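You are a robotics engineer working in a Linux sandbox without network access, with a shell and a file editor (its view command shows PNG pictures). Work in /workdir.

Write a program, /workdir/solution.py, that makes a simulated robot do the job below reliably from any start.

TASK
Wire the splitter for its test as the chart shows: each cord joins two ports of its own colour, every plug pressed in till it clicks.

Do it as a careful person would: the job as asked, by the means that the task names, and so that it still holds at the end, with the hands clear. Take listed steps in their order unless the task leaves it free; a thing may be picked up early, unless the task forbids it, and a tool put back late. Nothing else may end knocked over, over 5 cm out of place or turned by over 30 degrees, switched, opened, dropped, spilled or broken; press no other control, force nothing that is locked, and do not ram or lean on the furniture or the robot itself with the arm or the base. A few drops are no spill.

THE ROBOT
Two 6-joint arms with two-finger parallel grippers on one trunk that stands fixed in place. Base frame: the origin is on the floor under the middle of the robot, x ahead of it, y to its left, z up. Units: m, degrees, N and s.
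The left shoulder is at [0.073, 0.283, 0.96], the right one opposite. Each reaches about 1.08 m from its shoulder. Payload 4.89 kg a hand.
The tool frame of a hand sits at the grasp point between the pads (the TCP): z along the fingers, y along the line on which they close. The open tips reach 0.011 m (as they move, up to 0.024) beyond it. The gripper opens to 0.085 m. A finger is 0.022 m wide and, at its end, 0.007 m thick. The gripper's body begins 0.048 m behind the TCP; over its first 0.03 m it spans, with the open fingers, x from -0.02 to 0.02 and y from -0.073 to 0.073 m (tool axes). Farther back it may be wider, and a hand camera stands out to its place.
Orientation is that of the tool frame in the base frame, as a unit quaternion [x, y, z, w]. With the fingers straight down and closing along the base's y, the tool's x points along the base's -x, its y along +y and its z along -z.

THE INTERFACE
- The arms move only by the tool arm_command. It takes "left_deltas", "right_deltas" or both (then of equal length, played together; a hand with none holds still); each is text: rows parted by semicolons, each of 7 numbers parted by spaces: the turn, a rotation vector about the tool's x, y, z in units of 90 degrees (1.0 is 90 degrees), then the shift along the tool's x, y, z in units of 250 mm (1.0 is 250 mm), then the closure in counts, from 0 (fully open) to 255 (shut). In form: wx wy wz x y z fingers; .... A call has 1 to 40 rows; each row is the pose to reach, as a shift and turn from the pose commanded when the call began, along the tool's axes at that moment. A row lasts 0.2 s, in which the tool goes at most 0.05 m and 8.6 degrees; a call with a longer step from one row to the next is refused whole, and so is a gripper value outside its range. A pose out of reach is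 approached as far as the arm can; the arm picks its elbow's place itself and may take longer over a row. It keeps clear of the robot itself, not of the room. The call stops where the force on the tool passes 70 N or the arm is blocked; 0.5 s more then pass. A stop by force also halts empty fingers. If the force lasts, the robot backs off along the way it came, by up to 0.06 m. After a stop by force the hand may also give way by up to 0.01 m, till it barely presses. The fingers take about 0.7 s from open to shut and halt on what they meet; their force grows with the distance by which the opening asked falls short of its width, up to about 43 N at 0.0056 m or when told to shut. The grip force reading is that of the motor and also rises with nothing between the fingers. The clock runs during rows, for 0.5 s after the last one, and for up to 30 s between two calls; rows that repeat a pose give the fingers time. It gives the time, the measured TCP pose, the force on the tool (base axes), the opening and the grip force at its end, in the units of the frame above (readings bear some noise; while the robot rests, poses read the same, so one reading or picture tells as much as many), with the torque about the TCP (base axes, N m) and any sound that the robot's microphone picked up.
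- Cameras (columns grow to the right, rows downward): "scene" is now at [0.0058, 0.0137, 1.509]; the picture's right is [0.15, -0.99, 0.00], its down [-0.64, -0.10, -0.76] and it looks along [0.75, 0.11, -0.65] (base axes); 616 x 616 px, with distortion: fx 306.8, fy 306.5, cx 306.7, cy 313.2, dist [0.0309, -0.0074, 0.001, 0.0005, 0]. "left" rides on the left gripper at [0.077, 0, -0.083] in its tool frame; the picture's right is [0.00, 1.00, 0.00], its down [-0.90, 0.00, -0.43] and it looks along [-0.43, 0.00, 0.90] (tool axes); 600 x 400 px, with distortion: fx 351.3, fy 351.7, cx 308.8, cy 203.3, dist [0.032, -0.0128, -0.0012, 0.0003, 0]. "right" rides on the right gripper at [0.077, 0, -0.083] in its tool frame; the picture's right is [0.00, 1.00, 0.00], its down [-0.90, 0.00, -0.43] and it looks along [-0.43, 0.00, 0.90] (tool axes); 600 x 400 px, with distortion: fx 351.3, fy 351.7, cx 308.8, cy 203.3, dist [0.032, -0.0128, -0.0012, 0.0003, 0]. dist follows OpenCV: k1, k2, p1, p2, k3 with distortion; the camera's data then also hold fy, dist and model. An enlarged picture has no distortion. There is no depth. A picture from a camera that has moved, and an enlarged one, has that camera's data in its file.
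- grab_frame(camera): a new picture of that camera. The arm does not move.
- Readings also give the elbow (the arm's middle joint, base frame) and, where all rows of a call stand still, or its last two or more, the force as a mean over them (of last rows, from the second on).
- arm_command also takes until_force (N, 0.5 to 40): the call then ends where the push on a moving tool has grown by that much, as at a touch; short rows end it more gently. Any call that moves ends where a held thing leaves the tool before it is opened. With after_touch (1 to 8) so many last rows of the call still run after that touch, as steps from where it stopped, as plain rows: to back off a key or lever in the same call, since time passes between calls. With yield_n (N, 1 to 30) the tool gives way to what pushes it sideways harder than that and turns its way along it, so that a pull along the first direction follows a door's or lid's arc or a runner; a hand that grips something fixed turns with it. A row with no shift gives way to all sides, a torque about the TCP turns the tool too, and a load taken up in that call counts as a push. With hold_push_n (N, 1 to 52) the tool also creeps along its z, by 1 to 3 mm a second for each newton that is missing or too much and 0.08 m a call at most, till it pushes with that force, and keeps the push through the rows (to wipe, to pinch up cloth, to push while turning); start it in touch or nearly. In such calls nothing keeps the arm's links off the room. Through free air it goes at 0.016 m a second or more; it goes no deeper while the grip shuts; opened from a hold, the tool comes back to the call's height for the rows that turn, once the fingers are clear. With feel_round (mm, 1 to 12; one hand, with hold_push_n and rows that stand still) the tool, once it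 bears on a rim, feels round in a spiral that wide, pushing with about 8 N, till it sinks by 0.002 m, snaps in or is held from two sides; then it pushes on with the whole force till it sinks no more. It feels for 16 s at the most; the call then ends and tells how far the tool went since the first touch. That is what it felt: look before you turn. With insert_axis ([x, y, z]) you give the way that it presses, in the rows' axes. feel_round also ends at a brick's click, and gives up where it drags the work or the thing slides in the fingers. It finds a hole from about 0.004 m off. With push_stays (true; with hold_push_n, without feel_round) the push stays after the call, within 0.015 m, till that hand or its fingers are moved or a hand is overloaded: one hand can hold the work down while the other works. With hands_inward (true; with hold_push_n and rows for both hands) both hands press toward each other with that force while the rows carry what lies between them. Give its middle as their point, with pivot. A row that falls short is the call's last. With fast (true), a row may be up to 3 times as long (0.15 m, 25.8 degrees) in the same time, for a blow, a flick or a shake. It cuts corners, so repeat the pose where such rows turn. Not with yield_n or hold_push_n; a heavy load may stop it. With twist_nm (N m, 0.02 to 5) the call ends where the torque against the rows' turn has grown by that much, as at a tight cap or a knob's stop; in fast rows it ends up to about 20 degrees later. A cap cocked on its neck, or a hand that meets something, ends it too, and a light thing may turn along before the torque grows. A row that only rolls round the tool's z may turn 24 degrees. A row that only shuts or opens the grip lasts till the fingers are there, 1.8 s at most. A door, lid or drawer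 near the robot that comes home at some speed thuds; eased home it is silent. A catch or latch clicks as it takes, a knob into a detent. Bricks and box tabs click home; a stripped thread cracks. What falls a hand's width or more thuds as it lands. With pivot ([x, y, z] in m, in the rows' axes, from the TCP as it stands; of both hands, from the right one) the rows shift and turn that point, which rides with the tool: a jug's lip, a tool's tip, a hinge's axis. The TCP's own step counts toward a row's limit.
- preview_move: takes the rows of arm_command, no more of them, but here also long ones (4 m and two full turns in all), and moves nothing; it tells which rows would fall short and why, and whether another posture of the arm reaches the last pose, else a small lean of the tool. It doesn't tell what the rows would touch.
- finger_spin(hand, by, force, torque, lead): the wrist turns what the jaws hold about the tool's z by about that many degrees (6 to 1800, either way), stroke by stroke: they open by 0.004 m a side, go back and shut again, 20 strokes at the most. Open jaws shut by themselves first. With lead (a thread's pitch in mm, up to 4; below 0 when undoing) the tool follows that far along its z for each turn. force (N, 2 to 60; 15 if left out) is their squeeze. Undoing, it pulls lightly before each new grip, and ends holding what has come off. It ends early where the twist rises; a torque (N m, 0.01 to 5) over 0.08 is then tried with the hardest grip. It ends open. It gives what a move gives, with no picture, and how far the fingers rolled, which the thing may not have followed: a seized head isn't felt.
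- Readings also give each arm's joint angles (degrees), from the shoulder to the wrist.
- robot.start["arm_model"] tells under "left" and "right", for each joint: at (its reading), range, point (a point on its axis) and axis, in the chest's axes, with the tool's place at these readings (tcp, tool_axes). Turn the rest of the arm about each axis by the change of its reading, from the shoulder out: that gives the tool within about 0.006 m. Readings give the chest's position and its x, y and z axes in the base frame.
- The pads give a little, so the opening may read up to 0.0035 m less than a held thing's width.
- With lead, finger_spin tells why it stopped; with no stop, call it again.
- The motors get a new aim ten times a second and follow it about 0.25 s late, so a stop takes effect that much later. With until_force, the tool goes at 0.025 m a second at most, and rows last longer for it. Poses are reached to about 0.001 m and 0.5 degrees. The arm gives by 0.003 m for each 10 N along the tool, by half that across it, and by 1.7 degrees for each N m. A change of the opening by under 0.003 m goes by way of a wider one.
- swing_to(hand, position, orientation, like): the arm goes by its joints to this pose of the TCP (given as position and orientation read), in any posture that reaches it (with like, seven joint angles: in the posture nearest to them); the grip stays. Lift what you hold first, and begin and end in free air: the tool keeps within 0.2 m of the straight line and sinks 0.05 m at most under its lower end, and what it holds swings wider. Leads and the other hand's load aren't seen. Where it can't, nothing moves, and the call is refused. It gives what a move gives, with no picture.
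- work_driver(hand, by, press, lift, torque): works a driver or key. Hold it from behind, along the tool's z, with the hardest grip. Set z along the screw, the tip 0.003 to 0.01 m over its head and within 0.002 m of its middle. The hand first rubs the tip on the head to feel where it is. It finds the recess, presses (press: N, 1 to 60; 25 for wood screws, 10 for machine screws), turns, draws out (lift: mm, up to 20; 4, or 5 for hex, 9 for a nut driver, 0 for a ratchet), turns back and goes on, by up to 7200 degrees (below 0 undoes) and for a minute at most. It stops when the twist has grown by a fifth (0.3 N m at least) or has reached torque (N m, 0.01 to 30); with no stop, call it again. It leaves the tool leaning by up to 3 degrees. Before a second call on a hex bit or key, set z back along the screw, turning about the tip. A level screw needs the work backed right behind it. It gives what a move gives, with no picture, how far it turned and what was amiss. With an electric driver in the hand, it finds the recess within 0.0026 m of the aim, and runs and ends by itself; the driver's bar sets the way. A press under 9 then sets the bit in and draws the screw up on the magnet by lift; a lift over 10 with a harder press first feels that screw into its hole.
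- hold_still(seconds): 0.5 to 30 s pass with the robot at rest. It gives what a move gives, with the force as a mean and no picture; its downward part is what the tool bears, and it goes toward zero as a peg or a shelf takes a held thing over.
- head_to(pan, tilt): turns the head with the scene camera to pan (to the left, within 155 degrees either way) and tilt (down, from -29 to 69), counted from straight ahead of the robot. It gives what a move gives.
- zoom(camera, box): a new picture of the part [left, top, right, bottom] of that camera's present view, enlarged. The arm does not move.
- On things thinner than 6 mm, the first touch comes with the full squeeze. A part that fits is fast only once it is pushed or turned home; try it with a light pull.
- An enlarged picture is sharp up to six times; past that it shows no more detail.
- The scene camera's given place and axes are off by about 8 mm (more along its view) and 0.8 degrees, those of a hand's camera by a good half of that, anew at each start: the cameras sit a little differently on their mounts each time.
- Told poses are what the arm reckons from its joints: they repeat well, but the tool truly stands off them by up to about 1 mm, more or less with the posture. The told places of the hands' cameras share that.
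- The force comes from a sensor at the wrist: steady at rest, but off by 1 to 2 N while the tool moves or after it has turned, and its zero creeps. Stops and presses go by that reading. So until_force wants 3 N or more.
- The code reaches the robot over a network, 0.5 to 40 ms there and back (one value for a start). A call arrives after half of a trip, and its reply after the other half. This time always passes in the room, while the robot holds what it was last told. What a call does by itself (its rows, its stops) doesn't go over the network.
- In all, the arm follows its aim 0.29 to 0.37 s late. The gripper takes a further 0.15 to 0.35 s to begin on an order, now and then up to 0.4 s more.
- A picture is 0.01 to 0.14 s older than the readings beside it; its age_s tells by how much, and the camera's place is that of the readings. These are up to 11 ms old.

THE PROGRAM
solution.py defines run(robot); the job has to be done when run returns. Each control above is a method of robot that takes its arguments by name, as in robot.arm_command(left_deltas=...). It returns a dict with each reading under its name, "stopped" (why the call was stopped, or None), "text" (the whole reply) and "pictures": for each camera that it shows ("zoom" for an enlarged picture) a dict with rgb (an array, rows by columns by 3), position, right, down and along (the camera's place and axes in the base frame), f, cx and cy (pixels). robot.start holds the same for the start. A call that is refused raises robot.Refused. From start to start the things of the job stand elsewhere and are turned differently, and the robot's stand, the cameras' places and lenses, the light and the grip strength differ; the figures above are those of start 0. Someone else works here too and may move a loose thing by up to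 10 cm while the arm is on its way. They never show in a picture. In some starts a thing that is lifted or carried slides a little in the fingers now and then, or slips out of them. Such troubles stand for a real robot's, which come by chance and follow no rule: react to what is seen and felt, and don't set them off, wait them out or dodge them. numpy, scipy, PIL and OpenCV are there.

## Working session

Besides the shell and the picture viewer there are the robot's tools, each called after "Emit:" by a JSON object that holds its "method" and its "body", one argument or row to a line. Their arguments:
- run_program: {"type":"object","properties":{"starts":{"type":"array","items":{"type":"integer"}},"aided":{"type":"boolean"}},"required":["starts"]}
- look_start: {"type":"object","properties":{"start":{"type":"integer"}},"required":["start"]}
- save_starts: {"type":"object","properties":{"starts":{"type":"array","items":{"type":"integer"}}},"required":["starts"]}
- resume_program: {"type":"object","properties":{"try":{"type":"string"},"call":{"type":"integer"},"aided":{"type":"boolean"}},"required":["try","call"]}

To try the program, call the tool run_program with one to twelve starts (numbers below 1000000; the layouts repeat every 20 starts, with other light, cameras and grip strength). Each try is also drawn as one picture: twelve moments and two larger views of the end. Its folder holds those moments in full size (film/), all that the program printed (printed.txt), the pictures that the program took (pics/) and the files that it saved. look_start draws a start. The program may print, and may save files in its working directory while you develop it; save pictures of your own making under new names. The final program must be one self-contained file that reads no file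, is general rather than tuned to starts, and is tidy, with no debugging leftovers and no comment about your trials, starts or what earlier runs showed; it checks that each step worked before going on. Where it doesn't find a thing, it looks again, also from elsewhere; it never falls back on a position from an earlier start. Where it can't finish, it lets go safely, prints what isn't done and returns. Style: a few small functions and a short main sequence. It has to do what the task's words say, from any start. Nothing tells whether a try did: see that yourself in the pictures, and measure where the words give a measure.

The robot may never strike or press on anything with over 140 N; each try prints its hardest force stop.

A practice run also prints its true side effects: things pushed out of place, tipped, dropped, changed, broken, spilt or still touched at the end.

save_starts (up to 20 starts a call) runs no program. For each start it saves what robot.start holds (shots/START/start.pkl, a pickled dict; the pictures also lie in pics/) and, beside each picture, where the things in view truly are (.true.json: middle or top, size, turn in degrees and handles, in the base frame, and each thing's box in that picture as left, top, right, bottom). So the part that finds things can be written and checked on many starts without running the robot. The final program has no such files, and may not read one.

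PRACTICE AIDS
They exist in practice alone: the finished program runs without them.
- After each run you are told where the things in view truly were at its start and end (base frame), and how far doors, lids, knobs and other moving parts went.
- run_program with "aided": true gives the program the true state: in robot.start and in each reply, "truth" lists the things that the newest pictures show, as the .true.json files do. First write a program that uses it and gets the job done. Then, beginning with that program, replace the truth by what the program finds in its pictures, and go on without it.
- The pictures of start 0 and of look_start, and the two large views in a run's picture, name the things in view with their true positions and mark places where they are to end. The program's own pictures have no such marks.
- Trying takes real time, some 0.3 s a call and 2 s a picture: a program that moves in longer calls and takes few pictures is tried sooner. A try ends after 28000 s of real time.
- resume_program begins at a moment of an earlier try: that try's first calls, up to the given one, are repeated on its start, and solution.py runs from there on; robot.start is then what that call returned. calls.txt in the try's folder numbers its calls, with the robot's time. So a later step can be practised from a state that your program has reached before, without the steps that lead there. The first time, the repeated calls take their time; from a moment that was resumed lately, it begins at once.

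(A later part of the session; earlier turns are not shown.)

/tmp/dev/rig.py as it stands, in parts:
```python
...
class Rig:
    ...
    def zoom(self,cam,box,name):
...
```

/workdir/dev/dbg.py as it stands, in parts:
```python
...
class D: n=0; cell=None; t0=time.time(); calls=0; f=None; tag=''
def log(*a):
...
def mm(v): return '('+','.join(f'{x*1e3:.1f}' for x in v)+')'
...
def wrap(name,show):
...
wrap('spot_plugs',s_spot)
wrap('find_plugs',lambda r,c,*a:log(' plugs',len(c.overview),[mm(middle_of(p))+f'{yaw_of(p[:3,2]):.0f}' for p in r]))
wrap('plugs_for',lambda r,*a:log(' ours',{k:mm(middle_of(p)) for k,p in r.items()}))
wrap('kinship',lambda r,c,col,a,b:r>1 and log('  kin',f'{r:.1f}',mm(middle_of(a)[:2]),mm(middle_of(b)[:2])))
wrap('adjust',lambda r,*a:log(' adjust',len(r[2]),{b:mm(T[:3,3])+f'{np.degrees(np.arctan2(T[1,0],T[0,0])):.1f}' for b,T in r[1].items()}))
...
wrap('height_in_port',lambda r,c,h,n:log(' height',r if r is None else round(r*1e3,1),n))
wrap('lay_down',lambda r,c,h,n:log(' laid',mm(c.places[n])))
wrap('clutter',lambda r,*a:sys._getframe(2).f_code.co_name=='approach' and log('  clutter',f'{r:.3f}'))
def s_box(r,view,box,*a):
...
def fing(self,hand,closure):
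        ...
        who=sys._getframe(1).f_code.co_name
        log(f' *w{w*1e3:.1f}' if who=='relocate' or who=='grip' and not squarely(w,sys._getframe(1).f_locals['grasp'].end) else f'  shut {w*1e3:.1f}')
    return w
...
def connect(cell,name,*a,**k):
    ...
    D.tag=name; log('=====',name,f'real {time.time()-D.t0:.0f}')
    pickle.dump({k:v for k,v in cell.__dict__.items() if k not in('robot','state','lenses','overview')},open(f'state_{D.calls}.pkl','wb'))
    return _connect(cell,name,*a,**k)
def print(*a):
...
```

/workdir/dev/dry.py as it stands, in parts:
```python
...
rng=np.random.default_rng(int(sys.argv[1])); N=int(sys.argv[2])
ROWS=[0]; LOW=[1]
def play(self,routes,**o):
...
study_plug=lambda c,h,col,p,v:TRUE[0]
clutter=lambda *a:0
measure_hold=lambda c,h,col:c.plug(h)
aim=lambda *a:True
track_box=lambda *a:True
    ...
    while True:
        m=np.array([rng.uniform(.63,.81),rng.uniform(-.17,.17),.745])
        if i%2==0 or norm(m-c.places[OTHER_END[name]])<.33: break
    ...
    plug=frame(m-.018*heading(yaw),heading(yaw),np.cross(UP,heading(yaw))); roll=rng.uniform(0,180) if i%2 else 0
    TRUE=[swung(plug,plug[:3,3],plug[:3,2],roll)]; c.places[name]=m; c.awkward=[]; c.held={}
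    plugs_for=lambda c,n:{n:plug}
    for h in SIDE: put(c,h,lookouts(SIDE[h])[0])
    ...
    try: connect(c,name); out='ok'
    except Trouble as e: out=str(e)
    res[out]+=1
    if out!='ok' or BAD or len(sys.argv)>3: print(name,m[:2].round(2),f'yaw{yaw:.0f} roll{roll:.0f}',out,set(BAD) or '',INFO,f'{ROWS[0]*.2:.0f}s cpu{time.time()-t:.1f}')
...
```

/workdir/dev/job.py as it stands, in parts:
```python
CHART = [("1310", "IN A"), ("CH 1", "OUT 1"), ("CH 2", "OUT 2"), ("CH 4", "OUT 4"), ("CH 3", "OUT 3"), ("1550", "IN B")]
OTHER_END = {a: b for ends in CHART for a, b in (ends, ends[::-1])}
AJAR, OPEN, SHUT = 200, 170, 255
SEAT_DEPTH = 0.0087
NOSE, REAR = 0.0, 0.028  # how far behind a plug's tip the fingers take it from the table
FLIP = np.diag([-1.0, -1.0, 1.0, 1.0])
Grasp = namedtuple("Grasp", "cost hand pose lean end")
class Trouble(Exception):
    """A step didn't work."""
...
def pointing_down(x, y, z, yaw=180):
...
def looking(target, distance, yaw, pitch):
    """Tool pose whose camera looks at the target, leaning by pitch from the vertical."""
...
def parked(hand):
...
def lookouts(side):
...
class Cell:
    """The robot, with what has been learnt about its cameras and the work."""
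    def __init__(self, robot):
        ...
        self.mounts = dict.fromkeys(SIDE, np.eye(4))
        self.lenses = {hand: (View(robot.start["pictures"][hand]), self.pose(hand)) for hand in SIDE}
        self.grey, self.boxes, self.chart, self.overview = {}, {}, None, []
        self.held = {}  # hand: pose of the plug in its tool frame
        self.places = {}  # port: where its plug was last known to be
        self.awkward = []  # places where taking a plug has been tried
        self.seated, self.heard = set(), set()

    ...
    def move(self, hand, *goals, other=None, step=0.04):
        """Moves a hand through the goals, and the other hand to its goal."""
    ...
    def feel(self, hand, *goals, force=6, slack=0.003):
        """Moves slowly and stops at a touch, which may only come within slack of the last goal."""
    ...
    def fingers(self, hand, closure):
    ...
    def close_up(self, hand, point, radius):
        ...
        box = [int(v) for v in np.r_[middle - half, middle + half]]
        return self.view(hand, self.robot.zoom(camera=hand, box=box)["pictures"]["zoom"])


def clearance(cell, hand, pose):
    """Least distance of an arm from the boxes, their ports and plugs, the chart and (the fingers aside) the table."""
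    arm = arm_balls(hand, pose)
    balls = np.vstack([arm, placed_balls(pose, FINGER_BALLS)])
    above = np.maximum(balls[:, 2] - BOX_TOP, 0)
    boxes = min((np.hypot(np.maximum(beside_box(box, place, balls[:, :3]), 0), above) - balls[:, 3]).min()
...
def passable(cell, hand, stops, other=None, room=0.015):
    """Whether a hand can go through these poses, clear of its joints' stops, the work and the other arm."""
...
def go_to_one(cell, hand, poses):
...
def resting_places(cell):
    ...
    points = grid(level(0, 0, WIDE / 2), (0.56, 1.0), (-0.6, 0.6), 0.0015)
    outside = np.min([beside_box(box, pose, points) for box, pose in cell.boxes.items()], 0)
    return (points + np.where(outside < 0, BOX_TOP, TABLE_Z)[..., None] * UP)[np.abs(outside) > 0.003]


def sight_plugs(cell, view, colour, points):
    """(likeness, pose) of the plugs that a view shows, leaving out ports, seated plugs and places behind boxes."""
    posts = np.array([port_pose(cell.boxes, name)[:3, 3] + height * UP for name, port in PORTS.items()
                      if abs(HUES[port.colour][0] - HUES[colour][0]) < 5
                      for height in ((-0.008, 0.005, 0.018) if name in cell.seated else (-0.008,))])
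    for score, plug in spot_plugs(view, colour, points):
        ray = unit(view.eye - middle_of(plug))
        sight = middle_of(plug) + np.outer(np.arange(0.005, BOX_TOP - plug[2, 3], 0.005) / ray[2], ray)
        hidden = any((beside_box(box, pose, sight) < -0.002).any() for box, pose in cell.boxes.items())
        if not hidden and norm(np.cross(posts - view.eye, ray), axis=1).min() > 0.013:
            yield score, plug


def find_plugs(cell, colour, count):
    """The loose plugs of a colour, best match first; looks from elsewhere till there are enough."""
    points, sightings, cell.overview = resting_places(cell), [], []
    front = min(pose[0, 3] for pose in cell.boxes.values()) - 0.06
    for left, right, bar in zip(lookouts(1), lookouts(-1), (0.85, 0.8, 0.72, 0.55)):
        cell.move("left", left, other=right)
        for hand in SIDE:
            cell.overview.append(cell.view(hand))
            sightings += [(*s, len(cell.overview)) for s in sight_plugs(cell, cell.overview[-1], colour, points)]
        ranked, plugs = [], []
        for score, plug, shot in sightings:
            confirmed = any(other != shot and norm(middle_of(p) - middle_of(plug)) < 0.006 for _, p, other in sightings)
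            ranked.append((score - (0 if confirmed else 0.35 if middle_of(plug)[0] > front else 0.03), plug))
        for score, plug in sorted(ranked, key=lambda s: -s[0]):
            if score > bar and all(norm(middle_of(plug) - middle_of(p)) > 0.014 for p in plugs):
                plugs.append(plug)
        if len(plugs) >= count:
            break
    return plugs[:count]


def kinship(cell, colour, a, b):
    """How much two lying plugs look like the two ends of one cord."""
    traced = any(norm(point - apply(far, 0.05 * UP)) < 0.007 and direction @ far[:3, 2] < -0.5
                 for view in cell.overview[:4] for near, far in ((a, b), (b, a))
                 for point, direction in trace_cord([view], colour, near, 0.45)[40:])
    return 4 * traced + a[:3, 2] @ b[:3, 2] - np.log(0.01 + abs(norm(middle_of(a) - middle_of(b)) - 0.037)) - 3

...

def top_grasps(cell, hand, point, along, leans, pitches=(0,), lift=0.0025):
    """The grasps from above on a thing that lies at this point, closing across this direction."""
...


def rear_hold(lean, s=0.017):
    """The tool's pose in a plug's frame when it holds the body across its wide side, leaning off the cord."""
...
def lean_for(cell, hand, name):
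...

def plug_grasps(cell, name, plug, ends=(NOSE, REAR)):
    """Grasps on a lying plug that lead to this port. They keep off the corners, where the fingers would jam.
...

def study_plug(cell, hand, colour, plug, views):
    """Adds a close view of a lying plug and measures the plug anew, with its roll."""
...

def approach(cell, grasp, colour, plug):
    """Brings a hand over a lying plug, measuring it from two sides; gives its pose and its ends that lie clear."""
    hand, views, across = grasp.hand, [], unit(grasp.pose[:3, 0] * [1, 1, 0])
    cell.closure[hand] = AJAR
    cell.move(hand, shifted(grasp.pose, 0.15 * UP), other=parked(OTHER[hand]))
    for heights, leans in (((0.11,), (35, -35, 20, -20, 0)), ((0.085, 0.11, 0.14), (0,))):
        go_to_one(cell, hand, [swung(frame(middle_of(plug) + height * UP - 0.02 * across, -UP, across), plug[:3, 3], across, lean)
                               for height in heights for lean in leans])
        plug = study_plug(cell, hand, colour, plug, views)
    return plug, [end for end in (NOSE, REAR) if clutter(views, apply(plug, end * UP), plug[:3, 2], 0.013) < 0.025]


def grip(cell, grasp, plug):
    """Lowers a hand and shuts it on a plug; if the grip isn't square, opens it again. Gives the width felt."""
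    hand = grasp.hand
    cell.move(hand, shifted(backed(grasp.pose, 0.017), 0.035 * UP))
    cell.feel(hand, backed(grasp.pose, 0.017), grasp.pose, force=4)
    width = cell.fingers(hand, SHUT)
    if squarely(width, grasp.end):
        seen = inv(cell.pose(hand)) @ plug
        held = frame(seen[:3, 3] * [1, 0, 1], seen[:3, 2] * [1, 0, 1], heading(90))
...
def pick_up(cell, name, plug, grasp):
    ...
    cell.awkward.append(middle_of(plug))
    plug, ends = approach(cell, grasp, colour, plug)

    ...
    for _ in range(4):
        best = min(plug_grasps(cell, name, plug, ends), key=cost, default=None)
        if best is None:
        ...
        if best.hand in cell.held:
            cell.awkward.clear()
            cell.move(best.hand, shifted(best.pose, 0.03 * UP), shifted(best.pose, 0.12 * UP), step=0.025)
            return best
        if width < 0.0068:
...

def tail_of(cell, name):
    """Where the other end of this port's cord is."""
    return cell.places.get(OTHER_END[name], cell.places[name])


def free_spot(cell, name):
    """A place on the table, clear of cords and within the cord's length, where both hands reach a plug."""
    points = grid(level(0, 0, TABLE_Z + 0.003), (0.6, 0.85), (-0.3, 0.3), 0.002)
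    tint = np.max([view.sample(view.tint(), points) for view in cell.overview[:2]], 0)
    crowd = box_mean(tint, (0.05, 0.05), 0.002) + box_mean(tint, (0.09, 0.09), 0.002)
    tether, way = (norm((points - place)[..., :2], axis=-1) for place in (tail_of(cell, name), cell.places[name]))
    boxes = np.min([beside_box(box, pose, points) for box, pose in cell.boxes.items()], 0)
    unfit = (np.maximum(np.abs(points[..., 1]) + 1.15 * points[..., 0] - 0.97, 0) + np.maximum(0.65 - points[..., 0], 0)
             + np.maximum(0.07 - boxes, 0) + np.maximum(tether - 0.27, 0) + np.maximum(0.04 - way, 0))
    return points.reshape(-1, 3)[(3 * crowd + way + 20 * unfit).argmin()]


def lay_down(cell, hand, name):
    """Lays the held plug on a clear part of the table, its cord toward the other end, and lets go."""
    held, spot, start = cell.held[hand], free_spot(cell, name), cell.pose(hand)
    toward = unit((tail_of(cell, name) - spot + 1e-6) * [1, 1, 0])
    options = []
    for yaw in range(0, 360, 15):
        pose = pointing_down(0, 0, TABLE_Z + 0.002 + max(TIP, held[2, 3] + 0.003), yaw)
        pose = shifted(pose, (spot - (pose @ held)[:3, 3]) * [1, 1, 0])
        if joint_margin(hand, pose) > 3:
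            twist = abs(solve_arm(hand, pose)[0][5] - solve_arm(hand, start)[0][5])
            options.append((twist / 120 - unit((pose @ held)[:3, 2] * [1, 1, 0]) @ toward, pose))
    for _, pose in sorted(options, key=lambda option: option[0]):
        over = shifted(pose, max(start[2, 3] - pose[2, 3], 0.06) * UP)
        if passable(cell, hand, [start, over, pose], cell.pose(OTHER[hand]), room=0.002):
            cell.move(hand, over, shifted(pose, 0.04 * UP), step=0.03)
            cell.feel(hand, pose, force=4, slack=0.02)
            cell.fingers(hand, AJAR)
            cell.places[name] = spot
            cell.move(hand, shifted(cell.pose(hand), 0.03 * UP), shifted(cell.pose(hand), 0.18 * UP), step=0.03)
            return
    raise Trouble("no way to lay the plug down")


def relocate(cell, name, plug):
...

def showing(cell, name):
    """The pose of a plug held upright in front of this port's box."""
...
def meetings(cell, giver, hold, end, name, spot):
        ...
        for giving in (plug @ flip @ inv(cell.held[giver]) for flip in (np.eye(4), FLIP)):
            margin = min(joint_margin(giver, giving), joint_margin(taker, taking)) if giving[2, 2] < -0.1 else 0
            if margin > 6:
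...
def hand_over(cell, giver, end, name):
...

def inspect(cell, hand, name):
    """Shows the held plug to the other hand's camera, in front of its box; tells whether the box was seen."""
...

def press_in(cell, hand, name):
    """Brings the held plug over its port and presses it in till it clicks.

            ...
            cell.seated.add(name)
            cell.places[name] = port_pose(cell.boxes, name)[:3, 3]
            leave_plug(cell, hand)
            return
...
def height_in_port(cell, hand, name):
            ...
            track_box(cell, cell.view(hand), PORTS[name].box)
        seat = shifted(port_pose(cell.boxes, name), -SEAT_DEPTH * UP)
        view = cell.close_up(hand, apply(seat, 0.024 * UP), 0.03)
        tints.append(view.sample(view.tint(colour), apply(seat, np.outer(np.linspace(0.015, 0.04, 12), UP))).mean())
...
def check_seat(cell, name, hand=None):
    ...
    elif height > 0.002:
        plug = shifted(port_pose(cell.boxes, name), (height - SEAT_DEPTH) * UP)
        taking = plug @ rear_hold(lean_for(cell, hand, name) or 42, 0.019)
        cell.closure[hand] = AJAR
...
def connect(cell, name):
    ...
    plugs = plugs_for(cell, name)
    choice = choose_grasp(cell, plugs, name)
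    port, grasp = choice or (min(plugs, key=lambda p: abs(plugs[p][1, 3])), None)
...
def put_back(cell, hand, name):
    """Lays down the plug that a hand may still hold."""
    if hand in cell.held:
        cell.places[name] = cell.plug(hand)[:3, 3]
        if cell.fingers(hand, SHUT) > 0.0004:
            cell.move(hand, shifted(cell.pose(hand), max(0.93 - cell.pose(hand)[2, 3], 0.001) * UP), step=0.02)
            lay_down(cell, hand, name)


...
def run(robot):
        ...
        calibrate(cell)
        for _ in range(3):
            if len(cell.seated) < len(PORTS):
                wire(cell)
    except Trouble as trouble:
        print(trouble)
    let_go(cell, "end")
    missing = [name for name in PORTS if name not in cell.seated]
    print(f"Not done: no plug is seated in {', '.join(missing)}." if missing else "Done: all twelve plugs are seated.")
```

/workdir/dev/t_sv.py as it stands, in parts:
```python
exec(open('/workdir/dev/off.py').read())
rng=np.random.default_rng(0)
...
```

```bash
cd /workdir && python3 - <<'E'
s=open('/workdir/dev/job.py').read()
def rep(a,b,n=1):
    global s
    assert s.count(a)>=1,a
    s=s.replace(a,b)
def between(a,b,new):
    global s
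    i=s.index(a); j=s.index(b,i); s=s[:i]+new+s[j:]

rep('''        self.grey, self.boxes, self.chart, self.overview = {}, {}, None, []
''','''        self.grey, self.boxes, self.chart = {}, {}, None
''')
rep('''        self.places = {}  # port: where its plug was last known to be
''','''        self.trail = None  # a point on the table that the held cord leads to
''')
between('''        self.lenses = {hand''','''        self.grey, self.boxes''','''        self.lenses = {hand: (View(robot.start["pictures"][hand]), self.pose(hand)) for hand in SIDE}
        self.head = View(robot.start["pictures"]["scene"])
''')
rep('''        return self.view(hand, self.robot.zoom(camera=hand, box=box)["pictures"]["zoom"])
''','''        return self.view(hand, self.robot.zoom(camera=hand, box=box)["pictures"]["zoom"])

    def head_view(self, points):
        """An enlarged view of these points through the head's camera."""
        uv = np.clip(self.head.pixels(points).reshape(-1, 2), 0, self.head.rgb.shape[1::-1])
        picture = self.robot.zoom(camera="scene", box=[int(v) for v in np.r_[uv.min(0), uv.max(0)]])["pictures"]["zoom"]
        return View(picture, grey=table_grey(picture))
''')
rep('''    outside = np.min([beside_box(box, pose, points) for box, pose in cell.boxes.items()], 0)
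    return (points''','''    outside = box_distance(cell.boxes, points)
    return (points''')
between('def sight_plugs','def top_grasps','''def sight_plugs(cell, view, colour, points):
    """(likeness, pose) of the plugs that a view shows, leaving out ports, seated plugs and places behind boxes."""
    posts = np.array([port_pose(cell.boxes, name)[:3, 3] + height * UP for name, port in PORTS.items() if alike(port.colour, colour)
                      for height in ((-0.008, 0.005, 0.018) if name in cell.seated else (-0.008,))])
    for score, plug in spot_plugs(view, colour, points):
        apart = norm(np.cross(posts - view.eye, unit(view.eye - middle_of(plug))), axis=1).min()
        if apart > 0.013 and not behind_box(cell.boxes, view.eye, middle_of(plug)):
            yield score, plug


def find_plugs(cell, colour, count):
    """The loose plugs of a colour, best match first; looks from elsewhere till there are enough."""
    points, sightings = resting_places(cell), []
    for left, right, bar in zip(lookouts(1), lookouts(-1), (0.85, 0.8, 0.72, 0.55)):
        cell.move("left", left, other=right)
        for view in map(cell.view, SIDE):
            sightings += [(*sighting, view) for sighting in sight_plugs(cell, view, colour, points)]
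        ranked, plugs = [], []
        for score, plug, view in sightings:
            confirmed = any(other is not view and norm(middle_of(p) - middle_of(plug)) < 0.006 for _, p, other in sightings)
            ranked.append((score - (0 if confirmed else 0.35 if box_distance(cell.boxes, middle_of(plug)) < 0.01 else 0.03), plug))
        for score, plug in sorted(ranked, key=lambda s: -s[0]):
            if score > bar and all(norm(middle_of(plug) - middle_of(p)) > 0.014 for p in plugs):
                plugs.append(plug)
        if len(plugs) >= count:
            break
    return plugs[:count]


def survey(cell, back, front):
    """Views from all sides of the space between two points."""
    views = []
    for hand, side in SIDE.items():
        cell.move(OTHER[hand], parked(OTHER[hand]))
        for share, yaw, pitch in ((1, -90, 45), (0.5, -90, 60), (0, -60, 60), (0.5, -25, 58), (0.8, 0, 20)):
            target = back + share * (front - back)
            if go_to_one(cell, hand, [looking(target, distance, yaw * side, pitch) for distance in (0.36, 0.31, 0.42)]):
                views.append(cell.view(hand))
    cell.move("right", parked("right"))
    return views


def seat_of(cell, name):
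    """The pose of a plug that is seated in this port."""
    return shifted(port_pose(cell.boxes, name), -SEAT_DEPTH * UP)


def follow_cord(cell, name):
    """Views of the cord that is seated in this port, and points along it from there on."""
    seat = seat_of(cell, name)
    views = survey(cell, apply(seat, 0.065 * UP), np.array([0.76, 0.7 * seat[1, 3], TABLE_Z + 0.02]))
    return views, trace_cord(views, cell.boxes, PORTS[name].colour, seat, CORD_LENGTH + 0.035)


def ends_in(trace, plug):
    """Whether the far part of a traced cord runs into this plug's boot."""
    far = trace[int(0.75 * CORD_LENGTH / STEP):]
    return len(far) > 0 and all(norm(far - apply(plug, s * UP), axis=1).min() < 0.007 for s in (0.03, BOOT))


def plugs_for(cell, name):
    """The loose plugs that may go into this port. Cords of one colour are told apart by following them."""
    colour = PORTS[name].colour
    free = [other for other, port in PORTS.items() if port.colour == colour and other not in cell.seated]
    plugs = find_plugs(cell, colour, len(free))
    if set(free) - {name, OTHER_END[name]}:
        begun = [port for port in [name] + free if OTHER_END[port] in cell.seated]
        if begun:
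            trace = follow_cord(cell, OTHER_END[begun[0]])[1]
            own = [plug for plug in plugs if ends_in(trace, plug)]
            return own if begun[0] == name else [plug for plug in plugs if own and plug is not own[0]]
    return plugs


''')
between('def top_grasps','def rear_hold','''def top_grasps(cell, hand, point, along, lift, leans, pitches=(0,)):
    """The grasps from above on a thing at this point, closing across this direction, the tips lift or more off its floor."""
    floor, along = floor_of(point), unit(along * [1, 1, 0])
    tip, across, grasps = np.r_[point[:2], floor], np.cross(UP, along), []
    for way, lean, pitch in itertools.product((-1, 1), leans, pitches):
        pose = swung(swung(frame(tip + TIP * UP, -UP, way * along), tip, along, lean), tip, across, pitch)
        pose = shifted(pose, max(lift, point[2] - floor - 0.004, 0.0005 + np.abs(pose[2, :2]) @ [0.011, 0.015]) * UP)
        margin = min(joint_margin(hand, pose), joint_margin(hand, shifted(pose, 0.12 * UP)))
        for aside in (0, 0.0025, -0.0025) if margin > 2 else ():
            moved = shifted(pose, aside * across)
            room = min(clearance(cell, hand, shifted(moved, rise * UP)) for rise in (0, 0.02))
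            if room > 0.0003:
                cost = (abs(lean) + abs(pitch)) / 15 + abs(aside) * 200 - min(margin, 15) / 30 - min(room, 0.004) * 200
                grasps.append(Grasp(cost + 0.1 * way + 500 * lift, hand, moved, lean, None))
                break
    return grasps


''')
between('def plug_grasps','def study_plug','''def plug_grasps(cell, name, plug, lifts):
    """Grasps on a lying plug that lead to this port. They keep off the corners, where the fingers would jam.

    A plug taken by its nose is pressed in by the other hand, one taken by its rear by the same hand.
    lifts: for each end that may be taken, how high the fingertips have to stay.
    """
    grasps = []
    for hand, (end, lift) in itertools.product(SIDE, lifts.items()):
        lean = lean_for(cell, OTHER[hand] if end == NOSE else hand, name)
        for grasp in top_grasps(cell, hand, apply(plug, end * UP), plug[:3, 2], lift, (0, 8, -8, 15, -15)) if lean else ():
            roll = np.degrees(np.arccos(min(abs(grasp.pose[:3, 1] @ plug[:3, 0]), 1)))
            margin = 50 - roll if end == NOSE else roll - 50
            if margin > 6:
                grasps.append(grasp._replace(cost=grasp.cost + max(28 - margin, 0) / 8 + lean / 6, end=end))
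    return grasps


def choose_grasp(cell, name, plugs):
    """(plug, grasp) for the plug that can best be taken, however it is rolled, or None."""
    options = [(grasp.cost / 2 + 30 * grasp.end + 0.4 * SIDE[grasp.hand] * plug[1, 2], plug, grasp)
               for plug in plugs if all(norm(middle_of(plug) - place) > 0.01 for place in cell.awkward) for roll in (0, 90)
               for grasp in plug_grasps(cell, name, swung(plug, plug[:3, 3], plug[:3, 2], roll), {NOSE: LOW, REAR: LOW})]
    return min(options, key=lambda option: option[0])[1:] if options else None


''')
rep('''FLIP = ''','''LOW, HIGH = 0.0025, 0.004  # the fingertips' height over the table: where it is bare, and where cords lie flat on it
FLIP = ''')
between('def approach','def grip(','''def approach(cell, grasp, colour, plug):
    """Brings a hand over a lying plug, measuring it from three sides; gives its pose and how its ends can be taken."""
    hand, views, along = grasp.hand, [], unit(grasp.pose[:3, 0] * [1, 1, 0])
    cell.closure[hand] = AJAR
    cell.move(hand, shifted(grasp.pose, 0.15 * UP), other=parked(OTHER[hand]))
    for leans, pitches in (((30, 18, 0), (0, -15)), ((-30, -18, 0), (22, 12, 0))):
        above = frame(middle_of(plug) + 0.11 * UP - 0.02 * along, -UP, along)
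        if go_to_one(cell, hand, [swung(swung(above, plug[:3, 3], np.cross(UP, along), pitch), plug[:3, 3], along, lean)
                                  for lean in leans for pitch in pitches]):
            plug = study_plug(cell, hand, colour, plug, views)
    cell.move(hand, shifted(grasp.pose, 0.1 * UP))
    plug, lifts = study_plug(cell, hand, colour, plug, views), {}
    for end, (lift, height) in itertools.product((NOSE, REAR), ((HIGH, 0.0065), (LOW, 0.002))):
        point = apply(plug, end * UP)
        if clutter(views, cell.boxes, colour, np.r_[point[:2], floor_of(point) + height], plug[:3, 2]) < 0.02:
            lifts[end] = lift
    return plug, lifts


''')
rep('plug, ends = approach','plug, lifts = approach')
rep('plug_grasps(cell, name, plug, ends), key','plug_grasps(cell, name, plug, lifts), key')
rep('''            cell.awkward.clear()
            cell.move(best.hand, shifted(best''','''            cell.awkward.clear()
            cell.trail = apply(plug, 0.12 * UP)
            cell.move(best.hand, shifted(best''')
between('def tail_of','def showing','''def tail_of(cell, name):
    """Where the cord of the plug for this port leads."""
    return seat_of(cell, OTHER_END[name])[:3, 3] if OTHER_END[name] in cell.seated else cell.trail


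def free_spots(cell, anchor, tether, urge):
    """Places on the table for a plug, best first: clear of cords and boxes, and nearly a tether's length from an anchor.

    urge: how much it matters that both hands reach the place.
    """
    points = grid(level(0, 0, TABLE_Z + 0.003), (0.6, 0.86), (-0.4, 0.4), 0.002)
    tint = (view := cell.head_view(points)).sample(view.tint(), points)
    crowd = sum(box_mean(tint, (size, size), 0.002) for size in (0.04, 0.07, 0.11))[::5, ::5]
    points = points[::5, ::5]
    x, y, distance = points[..., 0], np.abs(points[..., 1]), norm((points - anchor)[..., :2], axis=-1)
    unfit = np.maximum([0.66 - x, y - 0.32, 0.08 - box_distance(cell.boxes, points), distance - tether], 0).sum(0)
    cost = 3 * crowd + 20 * unfit + urge * np.maximum(y + 1.15 * x - 0.97, 0) + np.maximum(0.85 * tether - distance, 0)
    return points.reshape(-1, 3)[cost.ravel().argsort()]


def lay_down(cell, hand, name, dangle=0.0):
    """Lays the held plug, or the one that dangles so far beyond the fingers, on a clear spot and lets go."""
    held, start, tail = cell.held[hand], cell.pose(hand), tail_of(cell, name)
    tether = 0.33 - dangle / 2 if OTHER_END[name] in cell.seated else 0.2
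    for spot in free_spots(cell, tail, tether, 10)[:200:10]:
        toward, options = unit((tail - spot + 1e-6) * [1, 1, 0]), []
        for yaw in range(0, 360, 15):
            pose = pointing_down(0, 0, TABLE_Z + 0.002 + max(TIP, held[2, 3] + 0.003), yaw)
            pose = shifted(pose, (spot + dangle * toward - middle_of(pose @ held)) * [1, 1, 0])
            if joint_margin(hand, pose) > 3:
                twist = abs(solve_arm(hand, pose)[0][5] - solve_arm(hand, start)[0][5])
                options.append((twist / 120 - unit((pose @ held)[:3, 2] * [1, 1, 0]) @ toward, pose))
        for _, pose in sorted(options, key=lambda option: option[0])[:4]:
            stops = [shifted(pose, (dangle + rise) * UP - dangle * toward) for rise in (0.07, 0.03)] + [shifted(pose, 0.025 * UP)]
            if passable(cell, hand, [start, *stops, pose], cell.pose(OTHER[hand]), room=0.002):
                cell.move(hand, *stops, step=0.025)
                cell.feel(hand, pose, force=4, slack=0.02)
                cell.fingers(hand, AJAR)
                cell.move(hand, shifted(cell.pose(hand), 0.03 * UP), shifted(cell.pose(hand), 0.18 * UP), step=0.03)
                return
    raise Trouble("no way to lay the plug down")


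def loose_ends(cell, name, plugs):
    """Views, and the loose ends that may go into this port: (length out of sight, points from the nose back)."""
    colour, ends = PORTS[name].colour, []
    if OTHER_END[name] in cell.seated:
        views, trace = follow_cord(cell, OTHER_END[name])
        if presence(views, cell.boxes, colour, apply(seat_of(cell, name), np.outer([0.015, 0.022, 0.03, 0.04], UP))).min() > 0.7:
            cell.seated.add(name)
            raise Trouble("a plug is in the port after all")
        ends.append((CORD_LENGTH + BOOT - STEP * len(trace), trace[::-1]))
    elif plugs:
        middle = np.mean([apply(plug, 0.05 * UP) for plug in plugs], 0)
        views = survey(cell, middle, middle)
    else:
        raise Trouble(f"no loose {colour} plug was found")
    for plug in plugs:
        body = apply(plug, np.outer(np.arange(0, BOOT - STEP / 2, STEP), UP))
        if presence(views, cell.boxes, colour, body).mean() > 0.7:
            ends.append((0, np.vstack([body, trace_cord(views, cell.boxes, colour, plug, 0.12)])))
    return views, ends


def relocate(cell, name, plugs):
    """Takes a plug that lies badly wherever it or its cord can be gripped, and lays it down in the clear."""
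    colour, options = PORTS[name].colour, []
    cell.awkward.clear()
    views, ends = loose_ends(cell, name, plugs)
    for unseen, points in ends:
        for k in range(2, len(points) - 2, 3):
            along, dangle = unit(points[k + 2] - points[k - 2]), max(unseen + k * STEP - 0.018, 0)
            if dangle < 0.2 and abs(along[2]) < 0.75:
                point = points[k - 1:k + 2].mean(0) - 0.002 * UP
                cost = 25 * clutter(views, cell.boxes, colour, np.r_[point[:2], max(point[2], TABLE_Z + 0.002)], along) + 15 * dangle
                leans = (0, 12, -12) if dangle < 0.015 or point[2] > floor_of(point) + 0.005 else (0,)
                options += [(cost + grasp.cost + np.random.rand() / 2, grasp, frame(point - 0.018 * along, along, UP), dangle)
                            for hand in SIDE for grasp in top_grasps(cell, hand, point, along, 0.0005, leans, (0, 20, -20))]
    if not options:
        raise Trouble(f"neither hand can get at the {colour} plug or its cord")
    _, grasp, gripped, dangle = min(options, key=lambda option: option[0])
    hand = grasp.hand
    cell.closure[hand] = AJAR
    cell.move(hand, shifted(grasp.pose, 0.15 * UP), shifted(grasp.pose, 0.06 * UP))
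    cell.feel(hand, grasp.pose, force=4, slack=0.005)
    if cell.fingers(hand, SHUT) < 0.0004:
        raise Trouble(f"the fingers missed the {colour} plug and its cord")
    cell.held[hand], cell.trail = inv(cell.pose(hand)) @ gripped, apply(gripped, 0.1 * UP)
    cell.move(hand, shifted(cell.pose(hand), 0.09 * UP), step=0.02)
    lay_down(cell, hand, name, dangle)


''')
rep('''if giving[2, 2] < -0.1 else 0''','''if giving[2, 2] < -0.1 and giving[1, 2] * SIDE[giver] < 0.1 else 0''')
rep('''def inspect(cell, hand, name):''','''def draw_out(cell, hand, name):
    """Lifts the held cord till it hangs free of all others, and lands its far plug on a clear spot."""
    upright, anchor = showing(cell, name) @ inv(cell.held[hand]), port_pose(cell.boxes, name)[:3, 3]

    def over(point, height):
        return shifted(upright, np.r_[point[:2], height] - (upright @ cell.held[hand])[:3, 3])

    starts = np.linspace(cell.plug(hand)[:3, 3], [0.67, 0.1 * SIDE[hand], 0], 5)
    start = next(point for point in starts if joint_margin(hand, over(point, HANGING)) > 5)
    cell.move(hand, over(start, 0.96), over(start, HANGING), step=0.03)
    spot = next(point for point in free_spots(cell, anchor, 0.34, 2) if joint_margin(hand, over(point, HANGING)) > 5)
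    cell.move(hand, over(spot, HANGING), step=0.02)
    cell.move(hand, over(spot, HANGING - 0.12), step=0.015)
    cell.trail = spot


def inspect(cell, hand, name):''')
rep('''SEAT_DEPTH = 0.0087
''','''SEAT_DEPTH = 0.0087
HANGING = 1.18  # the height of a held plug at which the far one hangs clear of the table
''')
rep('''            cell.places[name] = port_pose(cell.boxes, name)[:3, 3]
''','')
rep('''        seat = shifted(port_pose(cell.boxes, name), -SEAT_DEPTH * UP)
''','''        seat = seat_of(cell, name)
''')
rep('''        plug = shifted(port_pose(cell.boxes, name), (height - SEAT_DEPTH) * UP)
        taking = plug @ rear_hold''','''        taking = shifted(seat_of(cell, name), height * UP) @ rear_hold''')
between('''    choice = choose_grasp''','''    press_in(cell, hand, name)
    check''','''    choice = choose_grasp(cell, name, plugs)
    if choice is None:
        relocate(cell, name, plugs)
        return
    grasp = pick_up(cell, name, *choice)
    hand = grasp.hand if grasp.end == NOSE else hand_over(cell, grasp.hand, NOSE, name)
    hand = hand_over(cell, hand, REAR, name)
    if OTHER_END[name] not in cell.seated:
        draw_out(cell, hand, name)
''')
rep('''        cell.places[name] = cell.plug(hand)[:3, 3]
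        if cell.fingers(hand, SHUT) > 0.0004:
            cell.move(hand, shifted(cell.pose(hand), max(0.93 - cell.pose(hand)[2, 3], 0.001) * UP), step=0.02)
            lay_down(cell, hand, name)
''','''XX''')
rep('''    if hand in cell.held:
XX''','''    if hand in cell.held and cell.fingers(hand, SHUT) > 0.0004:
        cell.move(hand, shifted(cell.pose(hand), max(0.93 - cell.pose(hand)[2, 3], 0.001) * UP), step=0.02)
        lay_down(cell, hand, name)
''')
rep('''    let_go(cell, "end")
''','')
rep('''        for _ in range(3):
            if len(cell.seated) < len(PORTS):
                wire(cell)
    except Trouble as trouble:
        print(trouble)
''','''        for _ in range(3):
            if len(cell.seated) < len(PORTS):
                wire(cell)
    except Trouble as trouble:
        print(trouble)
    let_go(cell, CHART[0][0])
''')
open('/workdir/dev/job.py','w').write(s)
E
grep -n "places\|overview" dev/job.py
```

```text
54:        self.awkward = []  # places where taking a plug has been tried
240:def resting_places(cell):
248:    """(likeness, pose) of the plugs that a view shows, leaving out ports, seated plugs and places behind boxes."""
259:    points, sightings = resting_places(cell), []
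```

```bash
cd /workdir && python3 - <<'E'
s=open('/workdir/dev/job.py').read()
s=s.replace('''    tint = (view := cell.head_view(points)).sample(view.tint(), points)
    crowd = sum(box_mean(tint, (size, size), 0.002) for size in (0.04, 0.07, 0.11))[::5, ::5]
''','''    view = cell.head_view(points)
    taken = view.sample(view.tint() + 0.1 * (np.abs(view.rgb.mean(2) - 1.1) > 0.65), points)
    crowd = sum(box_mean(taken, (size, size), 0.002) for size in (0.04, 0.07, 0.11))[::5, ::5]
''')
open('/workdir/dev/job.py','w').write(s)
s=open('/workdir/dev/dbg.py').read()
import re
L=s.split('\n'); out=[]
for l in L:
    if l.startswith("wrap('kinship'"): continue
    if l.startswith("wrap('find_plugs'"): l="wrap('find_plugs',lambda r,c,*a:log(' plugs',D.n-1,[mm(middle_of(p))+f'{yaw_of(p[:3,2]):.0f}' for p in r]))"
    if l.startswith("wrap('plugs_for'"): l="wrap('plugs_for',lambda r,*a:log(' ours',[mm(middle_of(p)) for p in r]))"
    if l.startswith("wrap('lay_down'"): l="wrap('lay_down',lambda r,c,h,*a:log(' laid',mm(c.pose(h)[:2,3]),a))"
    if l.startswith("wrap('clutter'"): l="""wrap('approach',lambda r,*a:log(' *high' if HIGH in r[1].values() else '  lifts',*([] if HIGH in r[1].values() else [r[1]])))
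wrap('draw_out',lambda r,c,*a:log(' landed',mm(c.trail[:2])))
wrap('survey',lambda r,*a:log(' survey',r[0].name[:3],r[-1].name[:3]))
wrap('trace_cord',lambda r,v,b,col,p,n:log(f' *tr{len(r)*5}' if n>.3 and len(r)<84 else f'  trace {len(r)*5}',mm(r[-1]) if n<.3 or len(r)>=84 else ''))
_hv=Cell.head_view
def hv(self,points):
    v=_hv(self,points); im=np.clip(v.rgb[...,::-1]*100,0,255).astype(np.uint8); D.head=(v,im.copy(),f'{D.n:03d}_head'); D.n+=1; return v
Cell.head_view=hv
def s_spots(r,*a):
    v,im,name=D.head; cv2.circle(im,tuple(int(x) for x in v.pixels(r[0])),12,(255,0,255),1); cv2.imwrite(name+'.jpg',im)
wrap('free_spots',s_spots)
EXTRA=True
_press=press_in
def press_in(cell,hand,name):
    cell.picture(hand) if False else 0
    return _press(cell,hand,name)
_cs=check_seat
def check_seat(cell,name,hand=None):
    _cs(cell,name,hand)
    if EXTRA and hand and OTHER_END[name] not in cell.seated and name in cell.seated and name in ('CH 1','CH 2','CH 4'):
        cell.move(hand,parked(hand)); follow_cord(cell,name)"""
    out.append(l)
s='\n'.join(out).replace("('robot','state','lenses','overview')","('robot','state','lenses','head')")
s=s.replace('''_press=press_in
def press_in(cell,hand,name):
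    cell.picture(hand) if False else 0
    return _press(cell,hand,name)
''','')
s=s.replace("who=='relocate' or","who=='relocate' or")
open('/workdir/dev/dbg.py','w').write(s)
s=open('/workdir/dev/dry.py').read()
s=s.replace("clutter=lambda *a:0","clutter=lambda *a:0\nv0=View(pickle.load(open('/workdir/shots/3/start.pkl','rb'))['pictures']['scene'],grey=table_grey(pickle.load(open('/workdir/shots/3/start.pkl','rb'))['pictures']['scene']))\nCell.head_view=lambda *a:v0")
s=s.replace("plugs_for=lambda c,n:{n:plug}","plugs_for=lambda c,n:[plug]").replace("c.places[name]=m; ","")
s=s.replace("rng.uniform(-.17,.17),.745])","rng.uniform(-.17,.17) if i%2==0 else rng.uniform(-.32,.32),.745])")
s=s.replace("    except Trouble as e: out=str(e)","    except Trouble as e: out=str(e)\n    if i%2==0: INFO.append(mm(c.trail[:2]) if out=='ok' else '')")
open('/workdir/dev/dry.py','w').write(s)
E
(python3 dev/dry.py 1 24 > /tmp/d1.txt 2>&1 &) ; python3 dev/dry.py 2 24 2>&1 | tail -20; sleep 10; tail -20 /tmp/d1.txt
```

```text
IN B [0.79 0.12] yaw126 roll116 reloc  [] 0s cpu0.0
OUT 4 [0.74 0.23] yaw-22 roll161 reloc  [] 0s cpu0.0
1310 [0.72 0.07] yaw80 roll0 reloc  [''] 0s cpu0.0
CH 4 [ 0.65 -0.16] yaw87 roll0 reloc  [''] 0s cpu0.0
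OUT 1 [0.74 0.17] yaw-33 roll35 reloc  [] 0s cpu0.0
OUT 2 [ 0.74 -0.25] yaw-173 roll150 reloc  [] 0s cpu0.0
OUT 1 [0.72 0.08] yaw1 roll169 reloc  [] 0s cpu0.0
1310 [0.74 0.  ] yaw118 roll0 reloc  [''] 0s cpu0.0
CH 1 [ 0.73 -0.16] yaw116 roll0 reloc  [''] 0s cpu0.0
IN A [0.64 0.31] yaw-19 roll57 reloc  [] 0s cpu0.0
CH 3 [0.7  0.01] yaw-120 roll0 reloc  [''] 0s cpu0.0
IN A [0.79 0.3 ] yaw-159 roll38 reloc  [] 0s cpu0.0
CH 4 [ 0.64 -0.11] yaw-80 roll0 reloc  [''] 0s cpu0.0
IN B [0.81 0.07] yaw-149 roll46 reloc  [] 0s cpu0.0
1310 [0.71 0.1 ] yaw-71 roll0 reloc  [''] 0s cpu0.0
CH 4 [0.7  0.16] yaw-62 roll0 reloc  [''] 0s cpu0.0
CH 2 [0.73 0.07] yaw72 roll0 reloc  [''] 0s cpu0.0
CH 4 [ 0.65 -0.17] yaw-80 roll0 reloc  [''] 0s cpu0.0
OUT 2 [ 0.8  -0.16] yaw51 roll65 reloc  [] 0s cpu0.0
Counter({'reloc': 24})
IN B [0.65 0.08] yaw100 roll110 reloc  [] 0s cpu0.0
IN B [ 0.73 -0.03] yaw-158 roll115 reloc  [] 0s cpu0.0
1550 [0.68 0.12] yaw91 roll0 reloc  [''] 0s cpu0.0
1310 [0.78 0.06] yaw-73 roll0 reloc  [''] 0s cpu0.0
CH 1 [ 0.66 -0.14] yaw-68 roll0 reloc  [''] 0s cpu0.0
OUT 1 [0.75 0.14] yaw121 roll51 reloc  [] 0s cpu0.0
CH 3 [0.77 0.16] yaw69 roll0 reloc  [''] 0s cpu0.0
OUT 2 [0.71 0.06] yaw-171 roll121 reloc  [] 0s cpu0.0
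IN B [0.79 0.1 ] yaw-92 roll138 reloc  [] 0s cpu0.0
CH 1 [0.64 0.11] yaw-97 roll0 reloc  [''] 0s cpu0.0
1310 [ 0.66 -0.04] yaw60 roll0 reloc  [''] 0s cpu0.0
OUT 1 [ 0.75 -0.04] yaw132 roll114 reloc  [] 0s cpu0.0
OUT 3 [ 0.73 -0.19] yaw179 roll44 reloc  [] 0s cpu0.0
OUT 1 [ 0.76 -0.24] yaw-45 roll76 reloc  [] 0s cpu0.0
OUT 4 [ 0.76 -0.09] yaw-19 roll66 reloc  [] 0s cpu0.0
IN A [0.69 0.05] yaw170 roll139 reloc  [] 0s cpu0.0
OUT 3 [0.74 0.27] yaw68 roll90 reloc  [] 0s cpu0.0
1310 [ 0.67 -0.12] yaw107 roll0 reloc  [''] 0s cpu0.0
1550 [ 0.72 -0.12] yaw118 roll0 reloc  [''] 0s cpu0.0
Counter({'reloc': 24})
```

```bash
cd /workdir && grep -n "awkward" dev/dry.py | cut -c1-200; grep -n "def connect" -A18 dev/job.py
```

```text
44:    TRUE=[swung(plug,plug[:3,3],plug[:3,2],roll)]; c.awkward=[]; c.held={}
778:def connect(cell, name):
779-    """Seats a plug in this port, or else makes one easier to take."""
780-    plugs = plugs_for(cell, name)
781-    choice = choose_grasp(cell, name, plugs)
782-    if choice is None:
783-        relocate(cell, name, plugs)
784-        return
785-    grasp = pick_up(cell, name, *choice)
786-    hand = grasp.hand if grasp.end == NOSE else hand_over(cell, grasp.hand, NOSE, name)
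787-    hand = hand_over(cell, hand, REAR, name)
788-    if OTHER_END[name] not in cell.seated:
789-        draw_out(cell, hand, name)
790-    press_in(cell, hand, name)
791-    check_seat(cell, name, hand)
792-
793-
794-def withdraw(cell, hand):
795-    """Opens a hand and takes it back and up, out of the work."""
796-    if cell.closure[hand] == SHUT:
```

```bash
cd /workdir && grep -n "^def \|^class " dev/job.py | awk -F'[ (:]' '{print $3}' | sort | uniq -d; python3 - <<'E'
exec(open('/workdir/dev/off.py').read())
c=fake('015_start0',16)
for h in SIDE: put(c,h,parked(h))
T=pointing_down(.72,.07,.77)
print(clearance(c,'right',T),joint_margin('right',T),solve_arm('right',T)[1],arm_balls('right',T)[-20:])
print(top_grasps(c,'right',np.array([.72,.07,.745]),heading(80),LOW,(0,)))
E
```

```text
0.04800000000000004 46.52830235158855 [[-0.0013 -0.3008  0.96  ]
 [ 0.3187 -0.1363  1.1862]
 [ 0.38   -0.2555  1.1862]
 [ 0.6923 -0.0949  1.012 ]
 [ 0.6311  0.0243  1.012 ]
 [ 0.72    0.07    1.012 ]] [[-0.0013 -0.3008  0.96    0.085 ]
 [ 0.0787 -0.2597  1.0165  0.085 ]
 [ 0.1587 -0.2186  1.0731  0.085 ]
 [ 0.2387 -0.1774  1.1296  0.085 ]
 [ 0.3187 -0.1363  1.1862  0.085 ]
 [ 0.3187 -0.1363  1.1862  0.085 ]
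 [ 0.38   -0.2555  1.1862  0.085 ]
 [ 0.38   -0.2555  1.1862  0.062 ]
 [ 0.4246 -0.2325  1.1613  0.062 ]
 [ 0.4692 -0.2096  1.1364  0.062 ]
 [ 0.5139 -0.1867  1.1115  0.062 ]
 [ 0.5585 -0.1637  1.0866  0.062 ]
 [ 0.6031 -0.1408  1.0618  0.062 ]
 [ 0.6477 -0.1178  1.0369  0.062 ]
 [ 0.6923 -0.0949  1.012   0.062 ]
 [ 0.6923 -0.0949  1.012   0.062 ]
 [ 0.6617 -0.0353  1.012   0.062 ]
 [ 0.6311  0.0243  1.012   0.062 ]
 [ 0.6311  0.0243  1.012   0.062 ]
 [ 0.72    0.07    1.012   0.062 ]]
[Grasp(cost=-0.15000000000000013, hand='right', pose=array([[-0.1736, -0.9848,  0.    ,  0.72  ],
       [-0.9848,  0.1736,  0.    ,  0.07  ],
       [ 0.    ,  0.    , -1.    ,  0.7665],
       [ 0.    ,  0.    ,  0.    ,  1.    ]]), lean=0, end=None), Grasp(cost=0.050000000000000044, hand='right', pose=array([[ 0.1736,  0.9848,  0.    ,  0.72  ],
       [ 0.9848, -0.1736,  0.    ,  0.07  ],
       [ 0.    ,  0.    , -1.    ,  0.7665],
       [ 0.    ,  0.    ,  0.    ,  1.    ]]), lean=0, end=None)]
```

```bash
cd /workdir && sed -i 's/; LOW=\[1\]//' dev/dry.py && (python3 dev/dry.py 1 24 > /tmp/d1.txt 2>&1 &) ; python3 dev/dry.py 2 24 2>&1 | tail -8; sleep 15; tail -8 /tmp/d1.txt
```

```text
Counter({'ok': 24})
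Counter({'ok': 24})
```

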